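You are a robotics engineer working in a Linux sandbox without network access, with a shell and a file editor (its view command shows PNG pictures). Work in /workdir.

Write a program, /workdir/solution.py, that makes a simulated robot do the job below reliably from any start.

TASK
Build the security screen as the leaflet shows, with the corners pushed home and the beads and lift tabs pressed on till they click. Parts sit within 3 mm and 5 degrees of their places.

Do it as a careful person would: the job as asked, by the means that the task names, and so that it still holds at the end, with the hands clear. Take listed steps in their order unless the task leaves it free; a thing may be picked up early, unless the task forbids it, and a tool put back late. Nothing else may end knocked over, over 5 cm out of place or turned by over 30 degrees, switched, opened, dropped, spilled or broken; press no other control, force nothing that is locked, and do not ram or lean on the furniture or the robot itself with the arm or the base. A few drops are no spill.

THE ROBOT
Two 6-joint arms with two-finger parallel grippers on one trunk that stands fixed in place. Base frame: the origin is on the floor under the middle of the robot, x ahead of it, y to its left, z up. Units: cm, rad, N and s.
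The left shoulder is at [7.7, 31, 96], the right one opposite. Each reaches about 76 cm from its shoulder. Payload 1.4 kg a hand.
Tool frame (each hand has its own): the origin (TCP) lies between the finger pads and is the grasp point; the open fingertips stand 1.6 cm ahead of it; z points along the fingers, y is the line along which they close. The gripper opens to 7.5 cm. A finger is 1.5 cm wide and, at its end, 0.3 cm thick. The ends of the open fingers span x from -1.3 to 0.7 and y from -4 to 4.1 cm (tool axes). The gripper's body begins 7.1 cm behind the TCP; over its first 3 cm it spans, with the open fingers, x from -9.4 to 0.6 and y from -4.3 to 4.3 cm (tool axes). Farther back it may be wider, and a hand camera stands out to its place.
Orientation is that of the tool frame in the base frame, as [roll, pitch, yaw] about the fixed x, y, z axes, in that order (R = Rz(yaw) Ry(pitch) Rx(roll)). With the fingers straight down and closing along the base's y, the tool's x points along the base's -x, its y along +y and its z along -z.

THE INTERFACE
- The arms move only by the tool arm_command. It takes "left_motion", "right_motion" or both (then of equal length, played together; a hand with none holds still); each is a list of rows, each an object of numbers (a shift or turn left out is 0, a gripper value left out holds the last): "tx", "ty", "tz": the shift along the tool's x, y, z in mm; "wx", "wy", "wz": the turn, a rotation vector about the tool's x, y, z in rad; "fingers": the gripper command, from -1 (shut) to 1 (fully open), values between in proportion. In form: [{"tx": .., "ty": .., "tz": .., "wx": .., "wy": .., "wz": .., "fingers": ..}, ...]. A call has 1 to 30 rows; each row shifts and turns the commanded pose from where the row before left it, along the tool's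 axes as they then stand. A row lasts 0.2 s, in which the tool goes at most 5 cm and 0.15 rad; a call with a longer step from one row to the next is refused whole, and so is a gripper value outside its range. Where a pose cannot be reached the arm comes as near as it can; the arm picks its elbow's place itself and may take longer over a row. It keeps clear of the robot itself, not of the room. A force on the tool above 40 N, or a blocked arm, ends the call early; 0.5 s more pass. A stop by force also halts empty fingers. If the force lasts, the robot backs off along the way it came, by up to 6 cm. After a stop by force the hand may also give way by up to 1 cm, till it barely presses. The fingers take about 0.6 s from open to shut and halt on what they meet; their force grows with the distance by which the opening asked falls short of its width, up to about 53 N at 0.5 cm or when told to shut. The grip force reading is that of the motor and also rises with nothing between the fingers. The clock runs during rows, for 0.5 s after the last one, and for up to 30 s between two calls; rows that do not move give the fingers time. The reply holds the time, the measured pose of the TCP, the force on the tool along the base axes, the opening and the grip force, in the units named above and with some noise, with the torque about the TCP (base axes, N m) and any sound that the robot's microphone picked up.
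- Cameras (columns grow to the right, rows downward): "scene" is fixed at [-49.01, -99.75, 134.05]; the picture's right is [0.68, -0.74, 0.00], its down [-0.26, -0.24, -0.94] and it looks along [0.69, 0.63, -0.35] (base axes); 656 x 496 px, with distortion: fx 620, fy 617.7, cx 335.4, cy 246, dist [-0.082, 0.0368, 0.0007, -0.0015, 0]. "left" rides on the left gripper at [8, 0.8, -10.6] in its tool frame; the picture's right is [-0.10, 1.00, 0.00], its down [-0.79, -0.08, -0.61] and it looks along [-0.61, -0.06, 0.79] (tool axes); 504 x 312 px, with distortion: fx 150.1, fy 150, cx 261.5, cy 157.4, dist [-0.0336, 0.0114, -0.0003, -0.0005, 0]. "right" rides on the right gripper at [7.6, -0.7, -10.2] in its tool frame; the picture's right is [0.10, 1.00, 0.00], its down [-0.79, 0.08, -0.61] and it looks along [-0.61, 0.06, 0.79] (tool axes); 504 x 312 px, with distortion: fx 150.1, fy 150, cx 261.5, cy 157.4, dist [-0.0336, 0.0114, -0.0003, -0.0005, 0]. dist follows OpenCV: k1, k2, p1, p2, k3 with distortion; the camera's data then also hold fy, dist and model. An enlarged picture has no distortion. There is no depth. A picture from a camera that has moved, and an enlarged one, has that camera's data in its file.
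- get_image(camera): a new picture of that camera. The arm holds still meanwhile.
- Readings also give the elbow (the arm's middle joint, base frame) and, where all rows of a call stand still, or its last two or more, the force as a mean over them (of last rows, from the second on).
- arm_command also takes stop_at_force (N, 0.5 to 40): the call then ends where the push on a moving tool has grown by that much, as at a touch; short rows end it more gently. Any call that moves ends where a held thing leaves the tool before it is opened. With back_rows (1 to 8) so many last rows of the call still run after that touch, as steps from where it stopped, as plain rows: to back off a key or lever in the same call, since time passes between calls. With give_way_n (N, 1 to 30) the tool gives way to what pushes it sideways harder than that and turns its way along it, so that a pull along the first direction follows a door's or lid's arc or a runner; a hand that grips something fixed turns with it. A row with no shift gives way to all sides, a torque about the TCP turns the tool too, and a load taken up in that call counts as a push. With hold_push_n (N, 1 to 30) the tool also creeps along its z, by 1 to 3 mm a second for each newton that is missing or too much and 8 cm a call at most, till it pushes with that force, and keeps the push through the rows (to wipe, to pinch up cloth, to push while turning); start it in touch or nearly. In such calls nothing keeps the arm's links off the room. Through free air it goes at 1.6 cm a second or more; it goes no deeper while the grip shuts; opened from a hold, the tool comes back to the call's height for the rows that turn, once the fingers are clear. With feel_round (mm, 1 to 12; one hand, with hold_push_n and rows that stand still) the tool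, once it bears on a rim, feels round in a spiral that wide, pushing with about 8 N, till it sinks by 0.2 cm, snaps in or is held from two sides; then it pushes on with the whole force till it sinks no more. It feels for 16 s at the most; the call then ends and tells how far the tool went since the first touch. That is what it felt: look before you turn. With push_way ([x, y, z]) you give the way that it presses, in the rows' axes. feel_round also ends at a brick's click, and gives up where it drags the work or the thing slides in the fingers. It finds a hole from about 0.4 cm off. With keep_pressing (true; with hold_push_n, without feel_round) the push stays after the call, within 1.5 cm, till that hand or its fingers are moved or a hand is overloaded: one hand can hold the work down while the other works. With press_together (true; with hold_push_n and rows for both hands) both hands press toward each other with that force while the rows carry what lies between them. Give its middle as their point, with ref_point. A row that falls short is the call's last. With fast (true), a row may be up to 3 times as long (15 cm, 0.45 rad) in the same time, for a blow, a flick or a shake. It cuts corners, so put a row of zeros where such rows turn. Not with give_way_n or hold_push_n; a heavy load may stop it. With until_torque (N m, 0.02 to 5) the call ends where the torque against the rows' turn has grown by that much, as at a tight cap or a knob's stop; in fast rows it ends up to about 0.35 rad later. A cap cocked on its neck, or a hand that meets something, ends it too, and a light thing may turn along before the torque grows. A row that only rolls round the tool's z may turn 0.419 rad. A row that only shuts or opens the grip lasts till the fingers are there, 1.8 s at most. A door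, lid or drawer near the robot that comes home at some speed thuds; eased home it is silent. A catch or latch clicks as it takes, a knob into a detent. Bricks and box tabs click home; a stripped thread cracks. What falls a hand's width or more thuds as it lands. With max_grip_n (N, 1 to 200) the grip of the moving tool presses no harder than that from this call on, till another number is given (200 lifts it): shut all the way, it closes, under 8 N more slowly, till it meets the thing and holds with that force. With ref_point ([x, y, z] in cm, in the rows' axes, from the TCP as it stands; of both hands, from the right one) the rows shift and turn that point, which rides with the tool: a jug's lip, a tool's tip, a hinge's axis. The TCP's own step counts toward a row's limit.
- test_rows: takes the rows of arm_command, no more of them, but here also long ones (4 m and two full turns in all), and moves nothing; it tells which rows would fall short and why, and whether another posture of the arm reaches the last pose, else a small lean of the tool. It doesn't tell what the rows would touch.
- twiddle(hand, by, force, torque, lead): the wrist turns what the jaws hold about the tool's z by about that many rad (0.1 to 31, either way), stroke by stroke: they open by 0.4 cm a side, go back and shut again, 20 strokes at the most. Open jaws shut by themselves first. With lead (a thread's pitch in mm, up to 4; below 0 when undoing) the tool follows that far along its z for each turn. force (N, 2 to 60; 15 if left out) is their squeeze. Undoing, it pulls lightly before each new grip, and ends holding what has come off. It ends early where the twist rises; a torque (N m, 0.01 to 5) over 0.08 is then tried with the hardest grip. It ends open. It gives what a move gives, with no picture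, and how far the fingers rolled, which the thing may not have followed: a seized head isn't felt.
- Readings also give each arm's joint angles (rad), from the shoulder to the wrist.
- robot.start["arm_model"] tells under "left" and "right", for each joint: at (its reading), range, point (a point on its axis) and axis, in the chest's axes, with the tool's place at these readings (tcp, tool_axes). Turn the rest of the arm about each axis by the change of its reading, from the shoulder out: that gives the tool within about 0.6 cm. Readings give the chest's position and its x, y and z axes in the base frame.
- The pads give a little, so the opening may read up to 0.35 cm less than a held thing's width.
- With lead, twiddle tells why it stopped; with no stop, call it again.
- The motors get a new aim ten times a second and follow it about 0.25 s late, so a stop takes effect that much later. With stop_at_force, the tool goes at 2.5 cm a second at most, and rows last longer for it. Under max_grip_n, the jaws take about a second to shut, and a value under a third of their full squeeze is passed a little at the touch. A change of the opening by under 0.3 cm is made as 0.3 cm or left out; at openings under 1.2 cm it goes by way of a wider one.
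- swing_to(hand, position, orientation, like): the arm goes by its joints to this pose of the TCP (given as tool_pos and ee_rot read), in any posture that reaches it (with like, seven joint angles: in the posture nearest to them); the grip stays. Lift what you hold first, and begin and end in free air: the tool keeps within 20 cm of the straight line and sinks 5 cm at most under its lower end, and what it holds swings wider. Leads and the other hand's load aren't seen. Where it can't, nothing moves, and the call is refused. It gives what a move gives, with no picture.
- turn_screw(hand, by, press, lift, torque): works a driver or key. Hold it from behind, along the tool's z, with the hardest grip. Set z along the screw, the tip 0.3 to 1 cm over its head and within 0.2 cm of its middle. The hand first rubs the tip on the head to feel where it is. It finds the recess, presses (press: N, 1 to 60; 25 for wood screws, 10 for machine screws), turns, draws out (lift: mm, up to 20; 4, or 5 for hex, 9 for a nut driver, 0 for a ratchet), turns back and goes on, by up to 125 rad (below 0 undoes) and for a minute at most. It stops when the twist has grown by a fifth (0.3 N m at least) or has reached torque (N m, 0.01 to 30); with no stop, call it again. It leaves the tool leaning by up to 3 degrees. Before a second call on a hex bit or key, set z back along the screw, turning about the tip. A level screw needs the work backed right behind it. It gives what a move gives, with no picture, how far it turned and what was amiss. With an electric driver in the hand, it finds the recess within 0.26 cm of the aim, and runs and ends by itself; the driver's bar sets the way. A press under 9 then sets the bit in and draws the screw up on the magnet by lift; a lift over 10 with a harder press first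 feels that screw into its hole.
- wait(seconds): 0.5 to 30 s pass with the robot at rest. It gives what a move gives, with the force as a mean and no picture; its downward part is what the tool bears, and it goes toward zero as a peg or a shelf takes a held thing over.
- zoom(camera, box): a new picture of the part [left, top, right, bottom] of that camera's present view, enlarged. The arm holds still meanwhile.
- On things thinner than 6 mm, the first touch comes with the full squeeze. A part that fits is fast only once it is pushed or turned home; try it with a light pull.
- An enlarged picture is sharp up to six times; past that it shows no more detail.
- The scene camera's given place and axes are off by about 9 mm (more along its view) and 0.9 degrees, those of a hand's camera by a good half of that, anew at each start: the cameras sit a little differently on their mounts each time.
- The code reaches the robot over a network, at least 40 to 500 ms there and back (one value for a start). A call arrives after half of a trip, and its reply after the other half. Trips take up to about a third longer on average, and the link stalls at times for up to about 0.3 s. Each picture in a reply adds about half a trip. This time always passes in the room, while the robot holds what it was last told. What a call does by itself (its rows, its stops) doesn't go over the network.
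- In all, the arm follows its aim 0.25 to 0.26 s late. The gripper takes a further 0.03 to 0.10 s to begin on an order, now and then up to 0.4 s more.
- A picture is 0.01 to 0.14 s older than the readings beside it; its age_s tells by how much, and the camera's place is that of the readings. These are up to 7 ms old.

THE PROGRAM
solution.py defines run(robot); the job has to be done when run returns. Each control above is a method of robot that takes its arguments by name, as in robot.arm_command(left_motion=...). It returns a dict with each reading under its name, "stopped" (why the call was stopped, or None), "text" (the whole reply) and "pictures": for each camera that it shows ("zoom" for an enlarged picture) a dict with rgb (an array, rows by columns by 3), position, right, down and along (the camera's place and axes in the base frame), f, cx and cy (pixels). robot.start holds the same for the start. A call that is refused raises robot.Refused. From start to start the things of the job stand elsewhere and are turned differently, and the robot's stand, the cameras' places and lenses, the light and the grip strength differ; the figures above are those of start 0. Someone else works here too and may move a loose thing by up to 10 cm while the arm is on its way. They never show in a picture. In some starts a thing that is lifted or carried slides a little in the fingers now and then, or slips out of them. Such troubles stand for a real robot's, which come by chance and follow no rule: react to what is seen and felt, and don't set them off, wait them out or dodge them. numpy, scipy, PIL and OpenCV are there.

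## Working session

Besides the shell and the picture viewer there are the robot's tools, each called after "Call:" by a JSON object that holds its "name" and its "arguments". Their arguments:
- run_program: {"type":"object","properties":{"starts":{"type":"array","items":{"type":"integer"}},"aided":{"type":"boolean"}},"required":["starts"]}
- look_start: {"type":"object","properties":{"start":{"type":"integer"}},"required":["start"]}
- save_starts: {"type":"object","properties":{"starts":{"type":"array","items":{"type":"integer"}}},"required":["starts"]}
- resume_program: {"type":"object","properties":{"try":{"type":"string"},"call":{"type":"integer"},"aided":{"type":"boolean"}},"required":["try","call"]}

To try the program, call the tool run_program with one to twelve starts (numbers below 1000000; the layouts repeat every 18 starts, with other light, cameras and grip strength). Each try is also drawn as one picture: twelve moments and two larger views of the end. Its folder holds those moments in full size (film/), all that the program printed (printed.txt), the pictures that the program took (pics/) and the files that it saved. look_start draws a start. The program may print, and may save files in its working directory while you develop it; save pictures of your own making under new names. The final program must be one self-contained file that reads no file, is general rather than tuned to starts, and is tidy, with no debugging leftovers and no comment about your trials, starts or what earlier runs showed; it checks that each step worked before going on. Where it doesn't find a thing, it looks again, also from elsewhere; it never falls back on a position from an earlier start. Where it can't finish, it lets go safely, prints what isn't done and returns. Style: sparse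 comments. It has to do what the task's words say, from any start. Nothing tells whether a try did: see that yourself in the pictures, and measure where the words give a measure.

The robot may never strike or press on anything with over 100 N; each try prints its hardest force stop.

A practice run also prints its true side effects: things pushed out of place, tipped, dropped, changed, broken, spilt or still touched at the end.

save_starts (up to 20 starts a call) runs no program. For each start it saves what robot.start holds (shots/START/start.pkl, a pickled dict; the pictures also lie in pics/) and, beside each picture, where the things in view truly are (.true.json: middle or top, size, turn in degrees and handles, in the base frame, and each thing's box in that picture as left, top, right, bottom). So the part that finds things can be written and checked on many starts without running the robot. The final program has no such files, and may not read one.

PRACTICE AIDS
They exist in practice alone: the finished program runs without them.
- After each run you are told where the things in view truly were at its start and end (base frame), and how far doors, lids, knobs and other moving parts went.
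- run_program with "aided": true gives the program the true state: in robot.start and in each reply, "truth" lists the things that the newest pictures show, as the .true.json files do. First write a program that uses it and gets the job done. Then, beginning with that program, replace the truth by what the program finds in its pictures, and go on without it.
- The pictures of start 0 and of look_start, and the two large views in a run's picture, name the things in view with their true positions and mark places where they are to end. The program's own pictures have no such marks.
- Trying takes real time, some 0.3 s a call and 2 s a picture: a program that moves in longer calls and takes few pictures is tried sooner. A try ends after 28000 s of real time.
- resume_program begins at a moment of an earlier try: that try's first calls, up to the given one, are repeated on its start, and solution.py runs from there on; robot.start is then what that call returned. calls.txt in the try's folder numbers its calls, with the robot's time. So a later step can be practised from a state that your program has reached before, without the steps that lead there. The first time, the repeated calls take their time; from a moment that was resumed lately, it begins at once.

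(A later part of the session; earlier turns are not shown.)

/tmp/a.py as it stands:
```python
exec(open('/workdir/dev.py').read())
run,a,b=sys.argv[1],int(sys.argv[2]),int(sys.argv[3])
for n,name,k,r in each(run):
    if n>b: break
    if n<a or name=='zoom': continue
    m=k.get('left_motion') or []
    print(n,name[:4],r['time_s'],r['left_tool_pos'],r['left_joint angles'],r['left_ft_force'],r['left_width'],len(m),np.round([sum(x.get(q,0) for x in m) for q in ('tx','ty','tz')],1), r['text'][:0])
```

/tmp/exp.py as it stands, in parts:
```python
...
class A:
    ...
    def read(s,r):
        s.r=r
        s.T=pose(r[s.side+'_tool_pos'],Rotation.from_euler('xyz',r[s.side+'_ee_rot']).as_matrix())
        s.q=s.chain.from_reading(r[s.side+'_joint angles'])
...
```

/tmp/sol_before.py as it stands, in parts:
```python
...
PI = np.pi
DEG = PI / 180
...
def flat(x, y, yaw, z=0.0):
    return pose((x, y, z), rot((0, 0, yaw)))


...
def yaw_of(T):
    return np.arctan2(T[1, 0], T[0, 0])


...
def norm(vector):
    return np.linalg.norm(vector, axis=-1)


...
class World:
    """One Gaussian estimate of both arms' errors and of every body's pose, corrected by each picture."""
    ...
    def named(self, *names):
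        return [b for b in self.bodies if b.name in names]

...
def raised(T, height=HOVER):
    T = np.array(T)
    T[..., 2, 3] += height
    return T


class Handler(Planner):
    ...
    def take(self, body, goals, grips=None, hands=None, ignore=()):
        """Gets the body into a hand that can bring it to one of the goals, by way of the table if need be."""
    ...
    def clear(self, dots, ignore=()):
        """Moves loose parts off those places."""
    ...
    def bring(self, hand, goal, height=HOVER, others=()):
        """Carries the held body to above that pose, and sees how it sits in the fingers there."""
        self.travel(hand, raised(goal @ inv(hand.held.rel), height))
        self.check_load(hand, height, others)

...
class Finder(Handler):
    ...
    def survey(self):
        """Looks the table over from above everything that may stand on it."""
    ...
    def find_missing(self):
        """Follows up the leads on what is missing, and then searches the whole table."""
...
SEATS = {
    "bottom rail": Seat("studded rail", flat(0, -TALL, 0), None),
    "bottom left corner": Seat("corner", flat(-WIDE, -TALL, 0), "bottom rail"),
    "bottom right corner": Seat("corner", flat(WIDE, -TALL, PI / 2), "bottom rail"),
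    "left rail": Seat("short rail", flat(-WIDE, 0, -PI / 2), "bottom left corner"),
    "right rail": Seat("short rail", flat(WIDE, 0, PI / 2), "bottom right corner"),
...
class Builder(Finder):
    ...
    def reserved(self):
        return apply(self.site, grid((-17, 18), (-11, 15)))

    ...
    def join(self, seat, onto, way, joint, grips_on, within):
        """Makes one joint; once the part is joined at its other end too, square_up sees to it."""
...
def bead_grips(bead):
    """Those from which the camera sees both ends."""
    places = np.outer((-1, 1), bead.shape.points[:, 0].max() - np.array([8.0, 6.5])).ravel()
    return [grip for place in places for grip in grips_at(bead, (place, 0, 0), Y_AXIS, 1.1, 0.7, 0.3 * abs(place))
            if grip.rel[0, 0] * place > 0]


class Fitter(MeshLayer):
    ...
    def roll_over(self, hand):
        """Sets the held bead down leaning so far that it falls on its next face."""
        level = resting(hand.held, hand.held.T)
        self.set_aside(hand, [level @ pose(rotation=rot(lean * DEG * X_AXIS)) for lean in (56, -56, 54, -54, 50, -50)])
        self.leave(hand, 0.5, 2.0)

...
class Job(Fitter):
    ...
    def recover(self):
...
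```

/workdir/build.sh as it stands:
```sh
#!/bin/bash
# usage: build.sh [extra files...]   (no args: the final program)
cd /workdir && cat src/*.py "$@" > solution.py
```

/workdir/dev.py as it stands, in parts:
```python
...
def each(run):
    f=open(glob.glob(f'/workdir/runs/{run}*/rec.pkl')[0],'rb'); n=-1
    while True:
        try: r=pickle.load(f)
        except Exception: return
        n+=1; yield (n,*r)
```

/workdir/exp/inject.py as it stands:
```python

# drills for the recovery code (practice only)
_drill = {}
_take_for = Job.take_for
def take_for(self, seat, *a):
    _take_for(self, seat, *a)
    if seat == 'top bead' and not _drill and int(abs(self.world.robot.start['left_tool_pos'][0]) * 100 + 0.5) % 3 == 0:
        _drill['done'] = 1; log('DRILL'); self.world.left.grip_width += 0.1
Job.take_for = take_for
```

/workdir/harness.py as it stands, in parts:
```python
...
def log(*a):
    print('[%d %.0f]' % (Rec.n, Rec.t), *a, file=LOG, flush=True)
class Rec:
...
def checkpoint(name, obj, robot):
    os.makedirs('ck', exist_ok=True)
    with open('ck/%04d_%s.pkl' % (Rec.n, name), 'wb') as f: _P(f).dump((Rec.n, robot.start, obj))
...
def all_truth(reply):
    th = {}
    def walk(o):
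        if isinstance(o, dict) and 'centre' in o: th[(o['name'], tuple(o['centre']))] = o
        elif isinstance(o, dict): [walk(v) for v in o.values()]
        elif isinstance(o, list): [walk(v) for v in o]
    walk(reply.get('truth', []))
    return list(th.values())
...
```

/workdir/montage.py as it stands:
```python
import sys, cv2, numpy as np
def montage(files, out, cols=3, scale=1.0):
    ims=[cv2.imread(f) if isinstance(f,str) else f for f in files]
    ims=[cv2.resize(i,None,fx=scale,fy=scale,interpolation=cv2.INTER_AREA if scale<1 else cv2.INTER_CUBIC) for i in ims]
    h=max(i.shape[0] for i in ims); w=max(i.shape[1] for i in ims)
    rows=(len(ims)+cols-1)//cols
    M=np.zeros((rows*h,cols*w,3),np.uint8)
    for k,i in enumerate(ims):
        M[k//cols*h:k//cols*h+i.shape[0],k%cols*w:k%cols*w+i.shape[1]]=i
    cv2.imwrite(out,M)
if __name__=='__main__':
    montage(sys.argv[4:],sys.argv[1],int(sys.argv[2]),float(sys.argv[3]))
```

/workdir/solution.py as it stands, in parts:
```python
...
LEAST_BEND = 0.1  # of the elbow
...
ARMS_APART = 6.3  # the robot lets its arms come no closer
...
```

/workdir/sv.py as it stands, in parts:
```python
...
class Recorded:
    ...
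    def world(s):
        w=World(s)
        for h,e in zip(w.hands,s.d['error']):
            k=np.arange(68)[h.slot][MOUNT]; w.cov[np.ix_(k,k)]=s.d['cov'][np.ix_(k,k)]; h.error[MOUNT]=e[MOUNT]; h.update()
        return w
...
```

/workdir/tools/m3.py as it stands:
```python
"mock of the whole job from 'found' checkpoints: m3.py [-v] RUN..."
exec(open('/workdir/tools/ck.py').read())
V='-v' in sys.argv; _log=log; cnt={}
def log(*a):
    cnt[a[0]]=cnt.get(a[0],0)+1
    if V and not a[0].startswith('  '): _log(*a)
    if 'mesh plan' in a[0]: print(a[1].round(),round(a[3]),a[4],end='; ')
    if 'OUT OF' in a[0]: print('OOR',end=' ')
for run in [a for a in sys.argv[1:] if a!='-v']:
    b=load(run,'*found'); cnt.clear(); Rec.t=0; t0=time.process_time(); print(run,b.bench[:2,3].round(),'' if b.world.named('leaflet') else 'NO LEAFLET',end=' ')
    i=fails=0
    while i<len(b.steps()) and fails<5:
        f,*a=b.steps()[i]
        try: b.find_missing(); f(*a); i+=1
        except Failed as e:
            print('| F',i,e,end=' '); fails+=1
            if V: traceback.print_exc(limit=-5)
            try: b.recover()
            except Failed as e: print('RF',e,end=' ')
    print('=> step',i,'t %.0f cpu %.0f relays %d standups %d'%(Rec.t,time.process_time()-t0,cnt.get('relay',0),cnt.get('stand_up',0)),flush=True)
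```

```bash
cd /workdir && cat src/j_find.py
```

```text
# ---------------------------------------------------------------- finding things

KIT = {"studded rail": 1, "top rail": 1, "short rail": 2, "corner": 4, "short bead": 2, "black bead": 1,
       "brown bead": 1, "tab": 2, "fence": 1, "stand": 1, "mesh": 1}
CELL, PLAN = 0.25, (272, 576)
CELLS = grid((16, 84, CELL), (-72, 72, CELL), TOP + 1).reshape(*PLAN, 3)
# Each paint's tone against the table's, how thin a patch of it may be (cells), and what it may be part of.
PATCHES = [((0, 0, 0), 0, ()),
           ((0.82, 0.21, 0.13), 4, ("top rail", "short rail")),
           ((0.25, 0.17, 0.19), 4, ("corner",)),
           ((0.3, 0.46, -0.16), 3, ("fence", "stand", "brown bead")),
           ((-0.48, 0.16, 0.16), 3, ("short bead", "black bead")),
           ((-0.03, -0.2, 0.6), 3, ("tab",))]
SHADOW = (-0.62, 0.06, -0.01)
TAB_LIES = [np.eye(4), pose((0, 1, 0.8), rot((PI / 2, 0, 0))), pose((-1, 0, 1.4), rot((0, PI / 2, 0)))]
LONGER = {"short rail": [("top rail", -3.5), ("top rail", 3.5)], "short bead": [("black bead", -2.3), ("black bead", 2.3)]}
IN_STAND = pose((0, 0.1, 8.95), rot((PI / 2, 0, 0)))
# From where the left hand looks the table over: position, heading, tilt. The right hand mirrors them.
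LOOKOUTS = [((30, 30, 96), 0, 0), ((38, 45, 96), 0.9, 0.1), ((52, 40, 99), 0.5, 0.55), ((47, 30, 96.5), 0, 0.25),
            ((45, 32, 96), -1.5, 0.1), ((48, 12, 99), -0.2, 0.5), ((38, 8, 96), -0.9, 0.1), ((30, 15, 96), -0.3, -0.05)]


def at_level(eye, points, level):
    """Where the lines of sight through those points cross that level."""
    return eye + (points - eye) * ((level - eye[2]) / (points[..., 2:] - eye[2]))


class Chart:
    """A picture redrawn as a plan of the table, with each cell's tone against that of the table round it."""

    def __init__(self, picture, camera, screens):
        self.camera, self.local = camera, apply(inv(camera), CELLS)
        pixels = picture.pixels(self.local)
        seen = (self.local[..., 2] > 3) & picture.shows(pixels, 1) & (unit(camera[:3, 3] - CELLS)[..., 2] > 0.55)
        seen[seen] = trace(camera, picture.rays(pixels[seen]), screens)[0] > self.local[seen, 2]
        tones = picture.tones(picture.sample(pixels))
        green = seen & (tones[..., 1] < -0.1) & (tones[..., 2] > -0.45)
        table = np.median(tones[green], axis=0) if green.any() else NOMINAL[TABLE]
        for lightness in (0, 3, 3):
            weight = (seen * np.exp(-norm((tones - table) * [lightness, 12, 10]) ** 2) + 1e-6)[::4, ::4, None]
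            means = cv2.GaussianBlur(np.dstack([tones[::4, ::4] * weight, weight]), (0, 0), 3)
            table = cv2.resize(means[..., :3] / means[..., 3:], PLAN[::-1])
        self.seen, self.tones = seen, tones - table

    def patches(self, known, shadows):
        """Each new patch of one paint: what it may be, its cells in camera axes, and whether all of it is in view."""
        tones = [tone for tone, _, _ in PATCHES] + [SHADOW] * shadows
        kinds = np.argmin([norm((self.tones - tone) * [0.35, 1, 1]) for tone in tones], axis=0)
        kinds *= self.seen
        kinds[kinds > 0] *= trace(self.camera, (self.local / self.local[..., 2:])[kinds > 0], known, 0.15)[1] < 0
        rim = ndimage.binary_dilation(~self.seen)
        for kind, (_, thin, names) in enumerate(PATCHES[1:], 1):
            labels = ndimage.label(ndimage.binary_opening(kinds == kind, np.ones((thin, thin))))[0]
            for label, part in enumerate(ndimage.find_objects(labels), 1):
                cells = labels[part] == label
                if 2.5 < cells.sum() * CELL ** 2 < 150:
                    yield names, self.local[part][cells], not rim[part][cells].any()

    def leaflet(self):
        """The pose that best puts paper inside the leaflet's lower edge and corners, and table outside them."""
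        paper = np.where(self.seen, np.clip((self.tones[..., 1] - 0.13) * 15, -1, 1), 0)
        inner = np.vstack([grid((1, 2), (-20, 21, 2)), grid((0.5, 3, 0.25), (-20, 21, 40))])
        outer = np.vstack([grid((-2, -1), (-20, 21, 2)), grid((0, 2.5, 0.25), (-23.5, 24, 47))])
        places, best = grid((55, 80), (-30, 31), TOP), (0.5, None)
        for yaw in np.arange(-0.3, 0.31, 0.04):
            dots = places[:, None] + np.vstack([inner, outer]) @ rot(yaw * UP).T
            index = ((dots - CELLS[0, 0])[..., :2] / CELL).astype(int).clip(0, np.array(PLAN) - 1)
            scores = (paper[index[..., 0], index[..., 1]] * np.repeat([1, -1], len(inner))).mean(1)
            if scores.max() > best[0]:
                best = scores.max(), pose(places[scores.argmax()], rot(yaw * UP))
        return best[1]


def guesses(names, patch, eye):
    """The ways in which the named things could lie so as to be seen as that patch."""
    found = []
    for name in names:
        for lie in TAB_LIES if name == "tab" else [np.eye(4)]:
            dots = apply(lie, SHAPES[name].dots)
            height = min(dots[:, 2].max(), HEIGHT + 2 * (name == "stand")) - 0.2
            cells = at_level(eye, patch[::3], TOP + height)[:, :2]
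            centre = cells.mean(0)
            yaw = np.arctan2(*np.linalg.svd(cells - centre, full_matrices=False)[2][0, ::-1])
            face = grid((-11, 11.1, 0.4), (-2.8, 4.5, 0.4))
            face = face[SHAPES[name].gap(apply(inv(lie), [face + 0.1 * UP, face + 0.8 * UP])).min(0) < 0]
            for side in (-1, 0, 1) if name == "stand" else (0,):
                shown = face[face[:, 1] * side >= 0]
                poses = [flat(*centre, yaw + turn, TOP) @ pose(-shown.mean(0) * [1, 1, 0]) for turn in np.arange(24) * PI / 12]
                gaps = [cdist(apply(T, shown)[:, :2], cells) for T in poses]
                misses = np.array([np.sqrt(np.mean(gap.min(0) ** 2) + np.mean(gap.min(1) ** 2)) for gap in gaps])
                best = (misses <= np.roll(misses, 1)) & (misses <= np.roll(misses, -1)) | (name == "tab")
                step, end = (3, 24) if name == "tab" else (1, 24 if name in RAILS + ("corner",) else 12)
                found += [(misses[i], name, poses[i] @ lie) for i in range(0, end, step) if best[i]]
    least = min(miss for miss, _, _ in found)
    found = [(name, T) for miss, name, T in found if miss < min(least + 0.2, 0.75)]
    return found + [(longer, T @ pose(end * X_AXIS)) for name, T in found for longer, end in LONGER.get(name, ())]


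def shading(picture, camera, pixels, bodies, screens):
    """How uneven in tone the faces of the bodies and the table are, and what share of the first is not table."""
    rays = picture.rays(pixels)
    depth, first = trace(camera, rays, bodies + screens)
    tones, own = picture.tones(picture.rgb[pixels[:, 1], pixels[:, 0]]) * [1, 1.5, 1.5], first == 0
    if own.sum() < 20 or (first < 0).sum() < 20:
        return 1, 0
    hits = apply(inv(bodies[0].T) @ camera, rays[own] * (depth[own, None] - 0.02))
    faces = np.where(first < 0, 6, 7)
    faces[own] = bodies[0].shape.gap(hits[:, None] + 0.01 * np.vstack([np.eye(3), -np.eye(3)])).argmax(1)
    spread = sum(norm(tones[faces == face] - np.median(tones[faces == face], axis=0)).sum() for face in set(faces))
    return spread / len(pixels), (norm((tones[own] - np.median(tones[first < 0], axis=0)) * [0.4, 1, 1]) > 0.17).mean()


Trial = namedtuple("Trial", "merit score filled body world")


class Finder(Handler):
    def missing(self):
        return [name for name, count in KIT.items() if len(self.world.named(name)) < count]

    def plausible(self, body):
        """The fence runs across in front of the robot, and the kit is on the same table."""
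        if body.name == "fence":
            return abs(body.T[1, 0]) > 0.9 and abs(body.middle[1]) < 30
        return body.name == "leaflet" or body.parent or not self.world.named("fence") or self.on_table(body.middle, 4)

    def survey(self):
        """Looks the table over from above everything that may stand on it."""
        for hand in self.world.hands:
            self.world.calibrate_camera(hand)
            self.park(hand)
        for hand in self.world.hands:
            for (x, y, z), heading, tilt in LOOKOUTS:
                self.travel(hand, pose((x, y * hand.out, z), facing(heading * hand.out, tilt)))
                for body in self.world.bodies:
                    self.world.doubt([body], 0.15, 0.01)
                self.scan(hand)
            self.park(hand)

    def find_missing(self):
        """Follows up the leads on what is missing, and then searches the whole table."""
        world, visits = self.world, []
        while wanted := {PAINT[name] for name in self.missing()}:
            if len(visits) == 30:
                raise Failed("the %s can't be found" % self.missing()[0])
            leads = np.reshape([spot for paint, spot in world.leads if paint in wanted], (-1, 3))
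            if world.named("fence"):
                leads = leads[self.on_table(leads)]
            spots = np.vstack([leads, grid((36, 61, 24), (-45, 46, 30), TOP)])
            promise = (cdist(spots, leads) < 6) @ (0.97 ** np.arange(len(leads))[::-1]) + 0.1
            spot = spots[np.argmax(promise * 0.25 ** sum(norm(spots - visited) < 8 for visited, _ in visits))]
            eyes = [eye for visited, eye in visits if norm(spot - visited) < 8]
            hand = world.left if spot[1] > (0, -20, 20)[len(eyes) % 3] else world.right
            self.vantage(hand, np.vstack([leads[norm(leads - spot) < 10], around(spot, 12)]), eyes)
            self.scan(hand, len(eyes) % 2 == 0)
            visits.append((spot, hand.camera[:3, 3]))
        world.leads = []

    def scan(self, hand, shadows=False):
        """Looks for things that are not known yet, with or without telling shadows from black things."""
        world = self.world
        self.inspect(hand, [])
        wide = world.pictures[0]
        chart = Chart(wide, hand.camera, world.screens(hand) + [ROBOT] + world.named("mesh", "leaflet"))
        if not world.named("leaflet") and (T := chart.leaflet()) is not None:
            self.identify(hand, wide, [("leaflet", T)])
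        for names, local, whole in chart.patches(world.bodies, shadows):
            patch, eye = apply(hand.camera, local), hand.camera[:3, 3]
            wanted = {name.replace("studded", "top") for name in self.missing()} & set(names)
            if not wanted or (trace(hand.camera, local / local[:, 2:], world.bodies, 0.5)[1] < 0).mean() < 0.6:
                continue
            count = len(world.bodies)
            if whole and (world.named("stand") or "short bead" not in names) and (options := guesses(names, patch, eye)):
                self.identify(hand, world.shoot(hand, np.vstack([patch, around(patch.mean(0), 6)]), 4), options)
            world.leads += [(paint, patch.mean(0)) for paint in {PAINT[name] for name in wanted}]
            for body in world.bodies[count:]:
                world.leads = [lead for lead in world.leads if body.shape.gap(apply(inv(body.T), lead[1])) > 2]
            world.bodies = list(filter(self.plausible, world.bodies))

    def identify(self, hand, picture, options):
        """Fits each option to the picture, and takes the best in if the picture leaves no doubt about it."""
        world, trials, before, wanted = self.world, [], self.world.saved(), self.missing() + ["leaflet"]
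        screens, world.pictures = world.bodies + world.screens(hand), [picture]
        corners = picture.pixels(np.vstack([apply(inv(hand.camera) @ T, SHAPES[name].points) for name, T in options]))
        region = cv2.fillConvexPoly(np.zeros(picture.rgb.shape[:2], np.uint8), cv2.convexHull(corners.astype(np.int32)), 1)
        pixels = np.argwhere(cv2.dilate(region, np.ones((15, 15))))[:, ::-1]
        pixels = self.random.permutation(pixels)[:2500]
        for name, T in options:
            bodies = [Body(name, T)] + [Body("mesh", T @ IN_STAND)] * (name == "stand")
            world.spot(hand, bodies, 0.3 + 0.6 * (name in FIXTURES), 0.2 if name in ("corner", "tab") else 0.02)
            if bodies[1:]:
                world.doubt(bodies[1:], 0.2, 0.02, lying=False)
            world.fit(hand, [picture], bodies, screens)
            if name in RAILS + BEADS and world.agreement(hand, [picture], bodies)[0] < 0.6:
                world.refit(hand, bodies, 0.8, True)
            score, _, evidence = world.agreement(hand, [picture], bodies)
            blotch, filled = shading(picture, hand.camera, pixels, bodies, screens)
            trials.append(Trial(score * evidence / blotch ** 3, score, filled, bodies[0], world.saved()))
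            world.restore(before)
        best = max(trials, key=lambda trial: trial.merit)
        body = best.body
        rival = max([t.merit for t in trials if cdist(t.body.points, body.points).min(1).max() > 0.5], default=0)
        world.restore(best.world)
        if body.name == "top rail":
            studs = self.studs(hand, picture, body)
            body.name = "studded rail" if studs > 0.2 else "top rail" if studs < 0.08 else None
            body.shape = SHAPES[body.name or "top rail"]
        score, filled = (0.28, 0.95) if body.name == "leaflet" else (0.55, 0.8)
        if not (best.score > score and best.filled > filled and best.merit > 1.6 * rival and body.name in wanted):
            world.restore(before)

    def studs(self, hand, picture, rail):
        """How much more the top of a long rail is spotted where the studs would be than elsewhere."""
        spots = grid((-9, 10, 3), (0, 1), HEIGHT + 0.1)[:, None] + grid((-0.6, 0.61, 0.1), (-0.4, 0.41, 0.1))
        light = picture.tones(picture.sample(picture.pixels(apply(inv(hand.camera) @ rail.T, spots))))[..., 0]
        spotted = np.ptp(light.reshape(7, 13, 9), axis=1).max(1)
        return spotted[[1, 5]].mean() - np.median(spotted)
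```

```bash
cd /workdir && diff /tmp/sol_before.py solution.py | grep -c '^[<>]'; diff /tmp/sol_before.py solution.py | head -12; grep -c "relocate\|LEAST_BEND\|ARMS_APART" /tmp/sol_before.py solution.py; grep -n "% 3" exp/inject.py /tmp/sol_before.py | cut -c1-200; find runs -name rec.pkl -size +0 | xargs ls -la | awk '{print $5/1e6,$9}' | tail -8; find runs -name '*_found.pkl' | cut -d/ -f2 | tr '\n' ' '; grep -n "found" tools/m3.py mock.py | cut -c1-160
```

```text
86
84a85,87
> LEAST_BEND = 0.1  # of the elbow
> 
> 
110c113
<         self.low[2] = 0.1 - self.crook
---
>         self.low[2] = LEAST_BEND - self.crook
147c150
<         bend = np.arccos(np.clip(cosine, -1, 1))
---
>         bend = np.arccos(np.clip(cosine, -1, np.cos(LEAST_BEND + 0.01)))
/tmp/sol_before.py:0
solution.py:7
exp/inject.py:7:    if seat == 'top bead' and not _drill and int(abs(self.world.robot.start['left_tool_pos'][0]) * 100 + 0.5) % 3 == 0:
/tmp/sol_before.py:1670:            hand = world.left if spot[1] > (0, -20, 20)[len(eyes) % 3] else world.right
/tmp/sol_before.py:2795:    if seat == 'top bead' and not _drill and int(abs(self.world.robot.start['left_tool_pos'][0]) * 100 + 0.5) % 3:
2.67694 runs/024_start23/rec.pkl
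2.84378 runs/024_start24/rec.pkl
3.10351 runs/024_start25/rec.pkl
2.79824 runs/024_start26/rec.pkl
2.84856 runs/024_start27/rec.pkl
2.98052 runs/024_start28/rec.pkl
2.92153 runs/024_start29/rec.pkl
31.3799 runs/026_start36/rec.pkl
030_start80 029_start58 027_start52 029_start59 031_start86 026_start36 029_start55 031_start90 025_start38 030_start73 027_start49 026_start45 031_start94 030_start78 031_start88 031_start92 030_start84 031_start93 030_start74 030_start71 025_start41 025_start39 029_start62 029_start63 030_start72 027_start51 029_start66 026_start46 029_start65 031_start87 031_start85 030_start68 029_start64 027_start53 029_start57 030_start67 031_start91 030_start69 025_start44 029_start56 029_start60 026_start48 026_start47 029_start61 027_start54 031_start89 031_start95 025_start42 026_start37 030_start70 030_start83 027_start50 031_start97 025_start40 tools/m3.py:1:"mock of the whole job from 'found' checkpoints: m3.py [-v] RUN..."
tools/m3.py:10:    b=load(run,'*found'); cnt.clear(); Rec.t=0; t0=time.process_time(); print(run,b.bench[:2,3].round(),'' if b.world.named('leaflet') else 'NO L
```

```bash
cd /workdir && find runs -maxdepth 2 \( -name ov -o -name pics -o -name film \) -type d -prune -exec rm -rf {} + ; find runs -name rec.pkl -delete; for d in runs/0[012]*; do rm -rf $d/ck; done; du -sh runs
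cat > exp/roll.py <<'E'

# drill: roll beads over, four times each
def _bead_truth(job, bead, tag):
    th = [t for t in all_truth(job.world.robot.last) if 'bead' in t['name']]
    if th:
        t = min(th, key=lambda t: norm(np.array(t['centre']) - bead.middle))
        log('TRUTH', tag, t['centre'], t['yaw'], t['tilt'], 'mine', bead.middle, round(yaw_of(bead.T) / DEG))
def run(robot):
    robot = Rec(robot); job = Job(World(robot)); world = job.world; hand = world.left
    job.survey()
    for _ in range(4):
        try: job.find_missing(); break
        except Failed as e: log('FAILED', e)
    checkpoint('found', job, robot)
    job.clear(job.reserved[:, :2])
    for name, seat in (('black bead', 'top bead'), ('brown bead', 'bottom bead')):
        for k in range(4):
            if Rec.n > 1100: return
            try:
                job.find_missing(); bead = world.named(name)[0]
                goals = [raised(job.site @ SEATS[seat].place, 0.6) @ flat(0, 0, turn) for turn in (0, PI)]
                goal = job.take(bead, goals, bead_grips(bead), [hand])[1]
                job.bring(hand, goal, 2.4)
                log('ROLL', name, k, 'width', hand.grip_width); _bead_truth(job, bead, 'held')
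                job.roll_over(hand)
                _bead_truth(job, world.named(name)[0], 'after')
            except Failed as e:
                log('FAILED', e); checkpoint('fail', job, robot)
                try: job.recover()
                except Failed as e: log('FAILED', e)
E
./build.sh harness.py exp/trace.py exp/roll.py; cat tools/lg | head
```

```text
2.3G	runs
#!/bin/bash
# lg RUN FROM TO [pattern] [width]
awk -F'[][ ]' -v a=$2 -v b=$3 '$2>=a && $2<=b' /workdir/runs/$1/log.txt | grep -E "${4:-.}" | grep -vE "  joint" | sed -E 's/ +/ /g; s/\[ /[/g' | cut -c1-${5:-150}
```

Call:
{"name": "run_program", "arguments": {"starts": [116,118,124,121], "aided": true}}

```text
start 116: the program ran to its end; ended at 746 s after 542 calls; force stops 0; side effects: none; picture: runs/034_start116/film.png
truly, at the start (base frame, cm): studded bottom rail middle [35.8, -1.2, 74.9], turned 93.0 degrees; plain top rail middle [63.0, -13.7, 74.7], turned -71.0 degrees; security mesh panel middle [50.3, -47.8, 82.9], turned -2.0 degrees; short screen rail middle [63.3, 16.2, 74.7], turned 107.0 degrees; short screen rail middle [42.6, 38.9, 74.7], turned 108.0 degrees; screen corner stake middle [45.3, 9.8, 74.7], turned 47.0 degrees; screen corner stake middle [52.4, -8.8, 74.7], turned 61.0 degrees; screen corner stake middle [53.6, 38.8, 74.7], turned -96.0 degrees; screen corner stake middle [37.8, 19.8, 74.7], turned 102.0 degrees; short clamping bead middle [38.6, -26.6, 74.6], turned -22.0 degrees; short clamping bead middle [56.7, -33.2, 74.6], turned 13.0 degrees; long clamping bead middle [45.4, -60.9, 74.6], turned -145.0 degrees; long clamping bead middle [58.5, -39.3, 74.6], turned -1.0 degrees; lift tab middle [33.0, -18.0, 74.8], turned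 10.0 degrees; lift tab middle [44.3, -34.1, 74.8], turned -56.0 degrees; slotted mesh stand middle [50.2, -48.0, 75.6], turned -92.0 degrees
truly, at the end (base frame, cm): studded bottom rail middle [68.1, 36.1, 74.9], turned -123.0 degrees; plain top rail middle [63.0, -13.7, 74.7], turned -71.0 degrees; security mesh panel middle [50.3, -47.8, 82.9], turned -2.0 degrees; short screen rail middle [63.3, 16.2, 74.7], turned 107.0 degrees; short screen rail middle [49.4, -18.0, 74.7], turned 123.0 degrees; screen corner stake middle [45.0, 45.4, 74.7], turned 78.0 degrees; screen corner stake middle [52.4, -8.8, 74.7], turned 61.0 degrees; screen corner stake middle [54.8, 47.0, 74.7], turned -62.0 degrees; screen corner stake middle [35.2, 47.4, 74.7], turned -88.0 degrees; short clamping bead middle [38.6, -26.6, 74.6], turned -22.0 degrees; short clamping bead middle [56.7, -33.2, 74.6], turned 13.0 degrees; long clamping bead middle [37.1, 21.0, 74.6], turned 115.0 degrees; long clamping bead middle [46.7, 23.0, 74.6], turned -78.0 degrees; lift tab middle [33.0, -18.0, 74.8], turned 10.0 degrees; lift tab middle [44.3, -34.1, 74.8], turned -56.0 degrees; slotted mesh stand middle [50.2, -48.0, 75.6], turned -92.0 degrees

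start 118: the program ran to its end; ended at 792 s after 608 calls; force stops 1, the hardest at 40 N; side effects: none; picture: runs/034_start118/film.png
truly, at the start (base frame, cm): studded bottom rail middle [59.7, 2.2, 74.9], turned 176.0 degrees; plain top rail middle [57.3, 18.0, 74.7], turned 31.0 degrees; security mesh panel middle [43.5, -46.8, 82.9], turned 31.0 degrees; short screen rail middle [64.1, 29.2, 74.7], turned -172.0 degrees; short screen rail middle [58.4, 39.6, 74.7], turned -3.0 degrees; screen corner stake middle [32.8, -4.6, 74.7], turned 99.0 degrees; screen corner stake middle [38.3, 19.8, 74.7], turned -105.0 degrees; screen corner stake middle [36.4, 8.8, 74.7], turned 33.0 degrees; screen corner stake middle [36.6, 46.0, 74.7], turned 109.0 degrees; short clamping bead middle [46.5, -27.9, 74.6], turned -180.0 degrees; short clamping bead middle [63.1, -8.9, 74.6], turned -142.0 degrees; long clamping bead middle [69.3, -31.3, 74.6], turned 13.0 degrees; long clamping bead middle [49.3, -37.6, 74.6], turned -4.0 degrees; lift tab middle [32.6, -16.6, 74.8], turned 12.0 degrees; lift tab middle [39.9, -17.3, 74.8], turned -111.0 degrees; slotted mesh stand middle [43.6, -47.0, 75.6], turned -59.0 degrees
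truly, at the end (base frame, cm): studded bottom rail middle [59.7, 2.2, 74.9], turned 176.0 degrees; plain top rail middle [56.8, -18.8, 74.7], turned -2.0 degrees; security mesh panel middle [43.5, -46.8, 82.9], turned 31.0 degrees; short screen rail middle [67.5, 30.4, 74.7], turned 178.0 degrees; short screen rail middle [66.6, 44.8, 74.7], turned 26.0 degrees; screen corner stake middle [32.8, -4.6, 74.7], turned 99.0 degrees; screen corner stake middle [58.3, 49.6, 74.7], turned -87.0 degrees; screen corner stake middle [47.2, 50.9, 74.7], turned 20.0 degrees; screen corner stake middle [32.5, 50.4, 74.7], turned 134.0 degrees; short clamping bead middle [50.3, -24.6, 74.6], turned 180.0 degrees; short clamping bead middle [63.1, -8.9, 74.6], turned -142.0 degrees; long clamping bead middle [38.4, 23.3, 74.6], turned -82.0 degrees; long clamping bead middle [48.1, 27.1, 74.6], turned 125.0 degrees; lift tab middle [32.6, -16.6, 74.8], turned 12.0 degrees; lift tab middle [39.9, -17.3, 74.8], turned -111.0 degrees; slotted mesh stand middle [43.6, -47.0, 75.6], turned -59.0 degrees

start 124: the program ran to its end; ended at 684 s after 541 calls; force stops 0; side effects: none; picture: runs/034_start124/film.png
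truly, at the start (base frame, cm): studded bottom rail middle [62.8, -4.2, 74.9], turned -82.0 degrees; plain top rail middle [50.9, 21.2, 74.7], turned -4.0 degrees; security mesh panel middle [54.0, -39.0, 82.9], turned -11.0 degrees; short screen rail middle [64.1, 31.1, 74.7], turned -2.0 degrees; short screen rail middle [70.1, 41.9, 74.7], turned -47.0 degrees; screen corner stake middle [50.7, 3.3, 74.7], turned 9.0 degrees; screen corner stake middle [33.3, 26.0, 74.7], turned -96.0 degrees; screen corner stake middle [54.5, 40.0, 74.7], turned -175.0 degrees; screen corner stake middle [45.5, 33.4, 74.7], turned 84.0 degrees; short clamping bead middle [40.5, -10.5, 74.6], turned -129.0 degrees; short clamping bead middle [59.9, -47.1, 74.6], turned 1.0 degrees; long clamping bead middle [54.5, -27.5, 74.6], turned -1.0 degrees; long clamping bead middle [52.8, -31.9, 74.6], turned -2.0 degrees; lift tab middle [47.9, -22.7, 74.8], turned 38.0 degrees; lift tab middle [32.9, -29.6, 74.8], turned 86.0 degrees; slotted mesh stand middle [54.0, -39.2, 75.6], turned -101.0 degrees
truly, at the end (base frame, cm): studded bottom rail middle [62.8, -4.2, 74.9], turned -82.0 degrees; plain top rail middle [66.5, 56.6, 74.7], turned -1.0 degrees; security mesh panel middle [54.0, -39.0, 82.9], turned -11.0 degrees; short screen rail middle [50.8, -16.7, 74.7], turned -46.0 degrees; short screen rail middle [70.1, 41.9, 74.7], turned -47.0 degrees; screen corner stake middle [50.7, 3.3, 74.7], turned 9.0 degrees; screen corner stake middle [33.6, 54.6, 74.7], turned -93.0 degrees; screen corner stake middle [33.0, 3.6, 74.7], turned 162.0 degrees; screen corner stake middle [45.8, 55.1, 74.7], turned 95.0 degrees; short clamping bead middle [40.5, -10.5, 74.6], turned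 -129.0 degrees; short clamping bead middle [59.9, -47.1, 74.6], turned 1.0 degrees; long clamping bead middle [58.1, 29.3, 74.6], turned -78.0 degrees; long clamping bead middle [54.9, 22.2, 74.6], turned -86.0 degrees; lift tab middle [47.9, -22.7, 74.8], turned 38.0 degrees; lift tab middle [32.9, -29.6, 74.8], turned 86.0 degrees

start 121: the program ran to its end; ended at 858 s after 604 calls; force stops 0; side effects: none; picture: runs/034_start121/film.png
truly, at the start (base frame, cm): studded bottom rail middle [39.1, -3.2, 74.9], turned -142.0 degrees; plain top rail middle [38.3, 32.7, 74.7], turned -86.0 degrees; security mesh panel middle [40.9, -34.9, 82.9], turned 10.0 degrees; short screen rail middle [57.2, 14.4, 74.7], turned -165.0 degrees; short screen rail middle [61.6, 30.8, 74.7], turned 91.0 degrees; screen corner stake middle [27.6, 21.3, 74.7], turned 112.0 degrees; screen corner stake middle [49.2, 29.4, 74.7], turned 67.0 degrees; screen corner stake middle [46.9, 51.9, 74.7], turned -153.0 degrees; screen corner stake middle [37.0, 58.2, 74.7], turned 111.0 degrees; short clamping bead middle [60.0, -1.1, 74.6], turned 97.0 degrees; short clamping bead middle [25.8, -6.8, 74.6], turned -94.0 degrees; long clamping bead middle [52.4, -19.7, 74.6], turned 16.0 degrees; long clamping bead middle [54.7, -27.5, 74.6], turned 8.0 degrees; lift tab middle [38.1, -15.5, 74.8], turned 130.0 degrees; lift tab middle [54.1, 0.3, 74.8], turned -162.0 degrees; slotted mesh stand middle [40.9, -35.1, 75.6], turned -80.0 degrees
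truly, at the end (base frame, cm): studded bottom rail middle [39.1, -3.2, 74.9], turned -142.0 degrees; plain top rail middle [58.0, 60.5, 74.7], turned -6.0 degrees; security mesh panel middle [40.9, -34.9, 82.9], turned 10.0 degrees; short screen rail middle [57.2, 14.4, 74.7], turned -165.0 degrees; short screen rail middle [61.6, 30.8, 74.7], turned 91.0 degrees; screen corner stake middle [27.8, 10.1, 74.7], turned 125.0 degrees; screen corner stake middle [43.9, 13.4, 74.7], turned 98.0 degrees; screen corner stake middle [27.8, 61.6, 74.7], turned 174.0 degrees; screen corner stake middle [35.1, 60.4, 74.7], turned 98.0 degrees; short clamping bead middle [60.0, -1.1, 74.6], turned 97.0 degrees; short clamping bead middle [25.8, -6.8, 74.6], turned -94.0 degrees; long clamping bead middle [38.6, 35.8, 74.6], turned -83.0 degrees; long clamping bead middle [47.6, 38.1, 74.6], turned -113.0 degrees; lift tab middle [38.1, -15.5, 74.8], turned 130.0 degrees; lift tab middle [54.1, 0.3, 74.8], turned -162.0 degrees; slotted mesh stand middle [40.9, -35.1, 75.6], turned -80.0 degrees
```

```bash
cd /workdir && for r in 116 118 124 121; do echo "== $r"; tools/lg 034_start$r 0 2000 'ROLL|after|FAILED|reply' 130; done
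```

```text
== 116
[271 363] ROLL black bead 0 width 1.03
[284 381] TRUTH after [46.3, 17.3, 74.6] -60.0 0 mine [46.3 17.44 74.6 ] -60
[300 398] ROLL black bead 1 width 1.03
[314 419] TRUTH after [46.1, 21.6, 74.6] -62.0 90 mine [46.06 21.71 74.6 ] -62
[330 439] ROLL black bead 2 width 1.11
[344 460] TRUTH after [47.2, 22.3, 74.6] -62.0 90 mine [47.15 22.41 74.6 ] -62
[361 481] ROLL black bead 3 width 1.11
[374 500] TRUTH after [46.7, 23.0, 74.6] -78.0 90 mine [46.78 23.08 74.6 ] -79
[431 582] ROLL brown bead 0 width 1.03
[449 616] TRUTH after [56.8, 13.2, 74.6] 88.0 0 mine [56.84 13.26 74.6 ] -92
[468 643] ROLL brown bead 1 width 1.03
[479 665] TRUTH after [38.6, 6.3, 74.6] 59.0 90 mine [38.71 6.46 74.6 ] -122
[498 687] ROLL brown bead 2 width 1.11
[509 704] TRUTH after [37.6, 25.6, 74.6] 103.0 90 mine [37.78 25.83 74.6 ] -77
[525 722] ROLL brown bead 3 width 1.11
[542 745] TRUTH after [37.1, 21.0, 74.6] 115.0 90 mine [37.39 21.26 74.6 ] -66
== 118
[299 368] ROLL black bead 0 width 1.0
[318 408] reply: stopped in row 4 (right hand): the force on the tool passed its limit at 40 N (the readings are from after the st
[318 408] FAILED the right arm was stopped
[344 446] ROLL black bead 1 width 1.08
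[360 468] TRUTH after [47.0, 25.5, 74.6] 119.0 90 mine [47.07 25.59 74.6 ] -61
[380 488] ROLL black bead 2 width 1.08
[396 511] TRUTH after [47.7, 27.6, 74.6] 105.0 90 mine [47.78 27.69 74.6 ] -75
[412 527] ROLL black bead 3 width 1.08
[452 588] TRUTH after [48.1, 27.1, 74.6] 125.0 90 mine [48.05 27.16 74.6 ] -55
[505 663] ROLL brown bead 0 width 1.0
[519 683] TRUTH after [38.1, 25.3, 74.6] -67.0 0 mine [38.23 25.35 74.6 ] -67
[538 703] ROLL brown bead 1 width 1.0
[556 727] TRUTH after [39.4, 21.4, 74.6] -58.0 0 mine [39.52 21.46 74.6 ] -57
[573 745] ROLL brown bead 2 width 1.0
[588 768] TRUTH after [38.5, 23.1, 74.6] -82.0 0 mine [38.64 23.15 74.6 ] -81
[602 784] reply: stopped in row 4 (left hand): the held thing left the tool; the commanded pose is now the measured one ['stopped 
[602 784] FAILED the left arm was stopped
== 124
[274 336] reply: None ["right hand out of reach, approached as far as the arm can: row 1 (row 1: the arm can't take that pose from
[274 336] FAILED the right arm was stopped
[310 385] ROLL black bead 1 width 1.03
[310 385] FAILED there is no place for the black bead
[339 414] ROLL black bead 2 width 1.03
[359 442] TRUTH after [62.6, 21.1, 74.6] -86.0 0 mine [62.43 21.08 74.6 ] -86
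[368 457] FAILED the black bead could not be gripped where it lay
[446 554] ROLL brown bead 0 width 1.03
[461 576] TRUTH after [39.9, 33.7, 74.6] -43.0 0 mine [39.83 33.66 74.6 ] -43
[477 593] ROLL brown bead 1 width 1.03
[497 625] TRUTH after [43.5, 35.4, 74.6] -98.0 0 mine [43.34 35.32 74.6 ] -99
[513 640] ROLL brown bead 2 width 1.03
[526 659] TRUTH after [65.8, 29.4, 74.6] -78.0 0 mine [65.65 29.34 74.6 ] -78
[536 676] FAILED the brown bead could not be gripped where it lay
== 121
[300 405] ROLL black bead 0 width 1.0
[314 428] TRUTH after [45.2, 37.2, 74.6] -41.0 0 mine [45.25 37.25 74.6 ] -41
[335 453] ROLL black bead 1 width 1.0
[346 474] TRUTH after [46.3, 39.2, 74.6] -55.0 90 mine [46.31 39.27 74.6 ] -55
[366 500] ROLL black bead 2 width 1.07
[380 526] TRUTH after [44.2, 39.2, 74.6] -76.0 90 mine [44.2 39.26 74.6 ] -76
[398 546] ROLL black bead 3 width 1.1
[410 564] TRUTH after [47.6, 38.1, 74.6] -113.0 90 mine [47.61 38.06 74.6 ] -113
[456 632] ROLL brown bead 0 width 0.97
[472 656] TRUTH after [34.8, 42.0, 74.6] 48.0 0 mine [34.93 42.05 74.6 ] 47
[487 673] ROLL brown bead 1 width 1.0
[500 696] TRUTH after [36.7, 30.8, 74.6] -59.0 90 mine [36.78 30.95 74.6 ] -59
[516 717] ROLL brown bead 2 width 1.07
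[544 770] TRUTH after [45.7, -22.5, 74.6] -168.0 90 mine [45.54 -22.4 74.6 ] -169
[588 831] ROLL brown bead 3 width 1.05
[604 857] TRUTH after [38.6, 35.8, 74.6] -83.0 90 mine [38.77 35.9 74.6 ] -83
```

```bash
cd /workdir && tools/lg 034_start118 305 322 'vant|reply|forget|ident|roll|pick' 420; sed -i 's/left_/SIDE_/g; s/^run,a,b=.*/&; S=sys.argv[4]/' /tmp/a.py 2>/dev/null; cat > tools/rd.py <<'E'
"readings: rd.py RUN FROM TO side"
exec(open('/workdir/dev.py').read())
run,a,b,S=sys.argv[1],int(sys.argv[2]),int(sys.argv[3]),sys.argv[4]
for n,name,k,r in each(run):
    if n>b: break
    if n<a or name=='zoom' or S+'_tool_pos' not in r: continue
    m=k.get(S+'_motion') or []
    print(n,name[:4],r['time_s'],r[S+'_tool_pos'],r[S+'_joint angles'],r[S+'_ft_force'],r[S+'_width'],len(m),np.round([sum(x.get(q,0) for x in m) for q in ('tx','ty','tz')],1))
E
python3 tools/rd.py 034_start118 312 321 right; echo; tools/lg 034_start124 262 276 'vant|reply|forget|ident|roll|pick|put|relay|settle' 420;  python3 tools/rd.py 034_start124 266 276 right
```

```text
[309 388] forget <black bead [44.7 28. ]>
[309 388] vantage left .. []
[312 396] vantage right .. []
[317 406] vantage right .. []
[318 408] reply: stopped in row 4 (right hand): the force on the tool passed its limit at 40 N (the readings are from after the stop); the commanded pose is now the measured one ['stopped in row 4 (right hand): the force on the tool passed its limit at 40 N (the readings are from after the stop); the commanded pose is now the measured one']
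313 arm_ 402.3 [52.31, -3.28, 92.68] [0.52, 1.093, 0.0, 0.37, 1.319, 1.564, 0.002] [-6.8, -4.4, -1.5] 7.48 25 [-235.7  667.   173.1]
314 wait 403.5 [52.29, -3.23, 92.91] [0.522, 1.08, 0.0, 0.386, 1.311, 1.562, 0.002] [-8.1, -4.2, -2.4] 7.48 0 [0 0 0]
315 wait 404.7 [52.02, -3.42, 92.3] [0.522, 1.08, 0.0, 0.407, 1.311, 1.562, 0.002] [-15.6, -8.9, -5.7] 7.48 0 [0 0 0]
316 wait 405.9 [52.02, -3.42, 92.29] [0.522, 1.082, 0.0, 0.407, 1.311, 1.562, 0.002] [-14.6, -8.4, -5.7] 7.48 0 [0 0 0]
318 arm_ 408.0 [53.16, -5.86, 89.36] [0.461, 1.127, 0.0, 0.429, 1.293, 1.559, 0.096] [-12.4, -5.8, -6.0] 7.48 17 [ -54.6 -211.4  -23.4]
319 wait 409.3 [53.01, -5.88, 90.1] [0.463, 1.126, 0.0, 0.403, 1.318, 1.559, 0.096] [6.1, 3.0, 1.1] 7.48 0 [0 0 0]
320 wait 410.4 [53.01, -5.88, 90.1] [0.463, 1.126, 0.0, 0.403, 1.318, 1.559, 0.096] [5.0, 2.7, 0.9] 7.48 0 [0 0 0]
321 arm_ 416.0 [15.24, -53.37, 100.79] [-1.21, -0.208, 0.0, 1.894, 1.129, 1.524, -0.089] [3.3, -5.3, 2.8] 7.48 24 [ 232.2 -648.3 -212.4]

[273 335] settle [0.19 0.23 0.35 0.56 -0.27 0.12] push [-0.23 0.6 -3.02]
[274 336] reply: None ["right hand out of reach, approached as far as the arm can: row 1 (row 1: the arm can't take that pose from this posture; short by 0.0 cm and 0.052 rad)"]
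268 arm_ 330.2 [31.31, 25.36, 77.8] [1.096, 1.215, 0.0, 0.796, 0.574, 1.285, -0.478] [-0.4, -1.3, 1.9] 1.03 2 [12.   2.2 18.5]
269 arm_ 331.4 [31.57, 25.6, 76.44] [1.094, 1.244, 0.0, 0.794, 0.534, 1.283, -0.478] [1.4, 3.8, 1.0] 1.03 3 [10.5 -2.  13.6]
270 arm_ 332.2 [31.42, 25.68, 76.42] [1.098, 1.246, 0.0, 0.796, 0.534, 1.283, -0.478] [5.1, 8.0, 1.6] 1.03 1 [2.6 3.2 2.1]
271 arm_ 333.0 [31.54, 25.55, 76.38] [1.094, 1.241, 0.0, 0.806, 0.525, 1.281, -0.48] [-3.6, -5.0, 2.9] 1.03 1 [ 5.8 -0.7  0.4]
272 arm_ 333.8 [31.4, 25.7, 76.33] [1.1, 1.246, 0.0, 0.796, 0.532, 1.286, -0.483] [-6.6, -13.1, 2.8] 1.03 1 [-0.1  2.6  1.1]
273 arm_ 334.6 [31.59, 25.62, 76.4] [1.094, 1.246, 0.0, 0.794, 0.534, 1.283, -0.483] [4.2, 6.7, 1.4] 1.03 1 [5.6 0.6 0.6]
274 arm_ 336.0 [31.55, 25.66, 76.49] [1.094, 1.246, 0.0, 0.791, 0.538, 1.283, -0.485] [-1.8, -2.6, 0.4] 2.43 1 [0. 0. 0.]
275 arm_ 337.6 [30.98, 24.38, 78.02] [1.094, 1.138, 0.0, 0.944, 0.496, 1.281, -0.485] [3.3, 5.5, -0.8] 2.43 5 [-24.4  -2.  -32.4]
276 arm_ 338.7 [31.6, 22.51, 80.88] [1.066, 1.037, 0.0, 1.018, 0.543, 1.258, -0.543] [0.4, 0.1, -0.5] 2.43 1 [  2.8  -4.2 -31.7]
```

```bash
cd /workdir && cat > /tmp/f.py <<'E'
exec(open('/workdir/dev.py').read())
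import re
for run in sys.argv[1:]:
    L=open(f'/workdir/runs/{run}/log.txt').read()
    starts=[int(x) for x in re.findall(r'\[(\d+) \d+\] roll_over',L)]
    cur=None
    for n,name,k,r in each(run):
        if n in starts: cur=[n]; pos=None
        if cur is None or name=='zoom': continue
        th=[t for t in all_truth(r) if 'long' in t['name']]
        P=np.array(r['left_tool_pos']); R=Rotation.from_euler('xyz',r['left_ee_rot']).as_matrix()
        if th:
            t=min(th,key=lambda t:norm(np.array(t['centre'])-P))
            if norm(np.array(t['centre'])-P)<9 and (P[2]<78 or len(cur)>1): cur.append('%s/%.1f/w%.1f/L%d'%(t['tilt'],t['centre'][2]-74,r['left_width'],np.degrees(np.arcsin(R[2,1]))))
        if r['left_width']>1.3 and P[2]>77.5 or n>cur[0]+25:
            print(run[-3:],cur[0],' '.join(cur[1:][-6:])); cur=None
E
python3 /tmp/f.py 034_start116 034_start118 034_start124 034_start121
```

```text
116 271 55/2.8/w1.0/L54 55/0.8/w1.0/L54 55/0.8/w1.0/L54 0/0.6/w1.5/L55 0/0.6/w1.5/L54 0/0.6/w1.5/L54
116 300 57/2.7/w1.0/L55 57/0.9/w1.0/L55 48/0.7/w1.5/L56 90/0.6/w1.5/L56 90/0.6/w1.5/L56
116 330 144/2.8/w1.1/L54 145/0.8/w1.1/L54 90/0.6/w1.6/L54 90/0.6/w1.6/L54 90/0.6/w1.6/L54
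116 361 144/2.9/w1.1/L53 145/1.0/w1.1/L54 145/0.8/w1.1/L53 90/0.6/w1.6/L54 90/0.6/w1.6/L54 90/0.6/w1.6/L55
116 431 55/1.1/w1.0/L-54 55/1.0/w1.0/L-54 55/1.0/w1.0/L-54 0/0.6/w1.5/L-54 0/0.6/w1.5/L-55 0/0.6/w1.5/L-55
116 468 56/2.7/w1.0/L-56 57/0.8/w1.0/L-57 54/0.7/w1.5/L-57 90/0.6/w1.5/L-57 90/0.6/w1.5/L-57
116 498 147/2.8/w1.1/L55 147/0.9/w1.1/L55 90/0.6/w1.6/L55 90/0.6/w1.6/L55 90/0.6/w1.6/L55
116 525 145/0.8/w1.1/L54 145/0.7/w1.1/L53 145/0.8/w1.1/L53 90/0.6/w1.6/L54 90/0.6/w1.6/L54 90/0.6/w1.6/L54
118 299 54/2.8/w1.0/L-53 54/0.9/w1.0/L-53 54/0.8/w1.0/L-53 51/0.7/w1.5/L-53 90/0.6/w1.5/L-53 90/0.6/w1.5/L-54
118 344 35/0.8/w1.1/L52 35/0.8/w1.1/L53 35/0.8/w1.1/L53 90/0.6/w1.6/L53 90/0.6/w1.6/L53 90/0.6/w1.6/L52
118 380 36/0.8/w1.1/L53 36/0.8/w1.1/L53 36/0.8/w1.1/L53 90/0.6/w1.6/L53 90/0.6/w1.6/L54 90/0.6/w1.6/L54
118 412 38/0.8/w1.1/L51 37/0.7/w1.1/L51 37/0.7/w1.1/L51 90/0.6/w1.6/L51 90/0.6/w1.6/L51 90/0.6/w1.6/L51
118 505 53/1.0/w1.0/L51 52/0.7/w1.0/L50 53/0.8/w1.0/L51 0/0.6/w1.5/L51 0/0.6/w1.5/L52 0/0.6/w1.5/L52
118 538 55/0.7/w1.0/L53 55/0.7/w1.0/L53 55/0.7/w1.0/L53 0/0.6/w1.5/L54 0/0.6/w1.5/L53 0/0.6/w1.5/L53
118 573 54/2.9/w1.0/L53 55/0.7/w1.0/L53 55/0.8/w1.0/L53 0/0.6/w1.5/L53 0/0.6/w1.5/L53 0/0.6/w1.5/L53
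124 310 1/1.3/w1.0/L1 1/0.9/w1.0/L1 1/0.8/w1.0/L1 1/0.8/w1.0/L1 0/0.6/w2.2/L1 0/0.6/w2.2/L1
124 339 56/2.7/w1.0/L-55 57/1.0/w1.0/L-55 56/0.9/w1.0/L-55 0/0.6/w1.5/L-55 0/0.6/w1.5/L-55 0/0.6/w1.5/L-55
124 446 56/2.8/w1.0/L55 56/0.8/w1.0/L55 0/0.6/w1.5/L56 0/0.6/w1.5/L56 0/0.6/w1.5/L56
124 477 56/0.9/w1.0/L54 56/1.0/w1.0/L55 56/0.7/w1.0/L54 0/0.6/w1.5/L55 0/0.6/w1.5/L55 0/0.6/w1.5/L55
124 513 56/2.7/w1.0/L-55 56/1.0/w1.0/L-55 56/0.8/w1.0/L-55 0/0.6/w1.5/L-56 0/0.6/w1.5/L-56 0/0.6/w1.5/L-56
121 300 54/0.8/w1.0/L52 54/0.8/w1.0/L52 54/0.7/w1.0/L52 0/0.6/w1.5/L53 0/0.6/w1.5/L53 0/0.6/w1.5/L53
121 335 52/2.8/w1.0/L51 52/0.8/w1.0/L51 52/0.7/w1.5/L51 90/0.6/w1.5/L52 90/0.6/w1.5/L52
121 366 146/2.9/w1.1/L56 146/0.9/w1.1/L56 146/0.9/w1.1/L56 90/0.6/w1.6/L56 90/0.6/w1.6/L56 90/0.6/w1.6/L57
121 398 146/2.8/w1.1/L-57 146/0.9/w1.1/L-57 90/0.6/w1.6/L-57 90/0.6/w1.6/L-57 90/0.6/w1.6/L-57
121 456 54/0.8/w1.0/L57 55/0.7/w1.0/L58 54/0.7/w1.0/L58 0/0.6/w1.5/L58 0/0.6/w1.5/L58 0/0.6/w1.5/L58
121 487 56/2.9/w1.0/L54 56/0.8/w1.0/L54 59/0.7/w1.5/L55 90/0.6/w1.5/L55 90/0.6/w1.5/L55
121 516 146/0.8/w1.1/L57 146/0.8/w1.1/L57 146/0.8/w1.1/L57 90/0.6/w1.6/L57 90/0.6/w1.6/L57 90/0.6/w1.6/L56
121 588 146/0.8/w1.1/L-52 146/1.0/w1.1/L-53 147/0.8/w1.1/L-52 90/0.6/w1.6/L-53 90/0.6/w1.6/L-53 90/0.6/w1.6/L-53
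```

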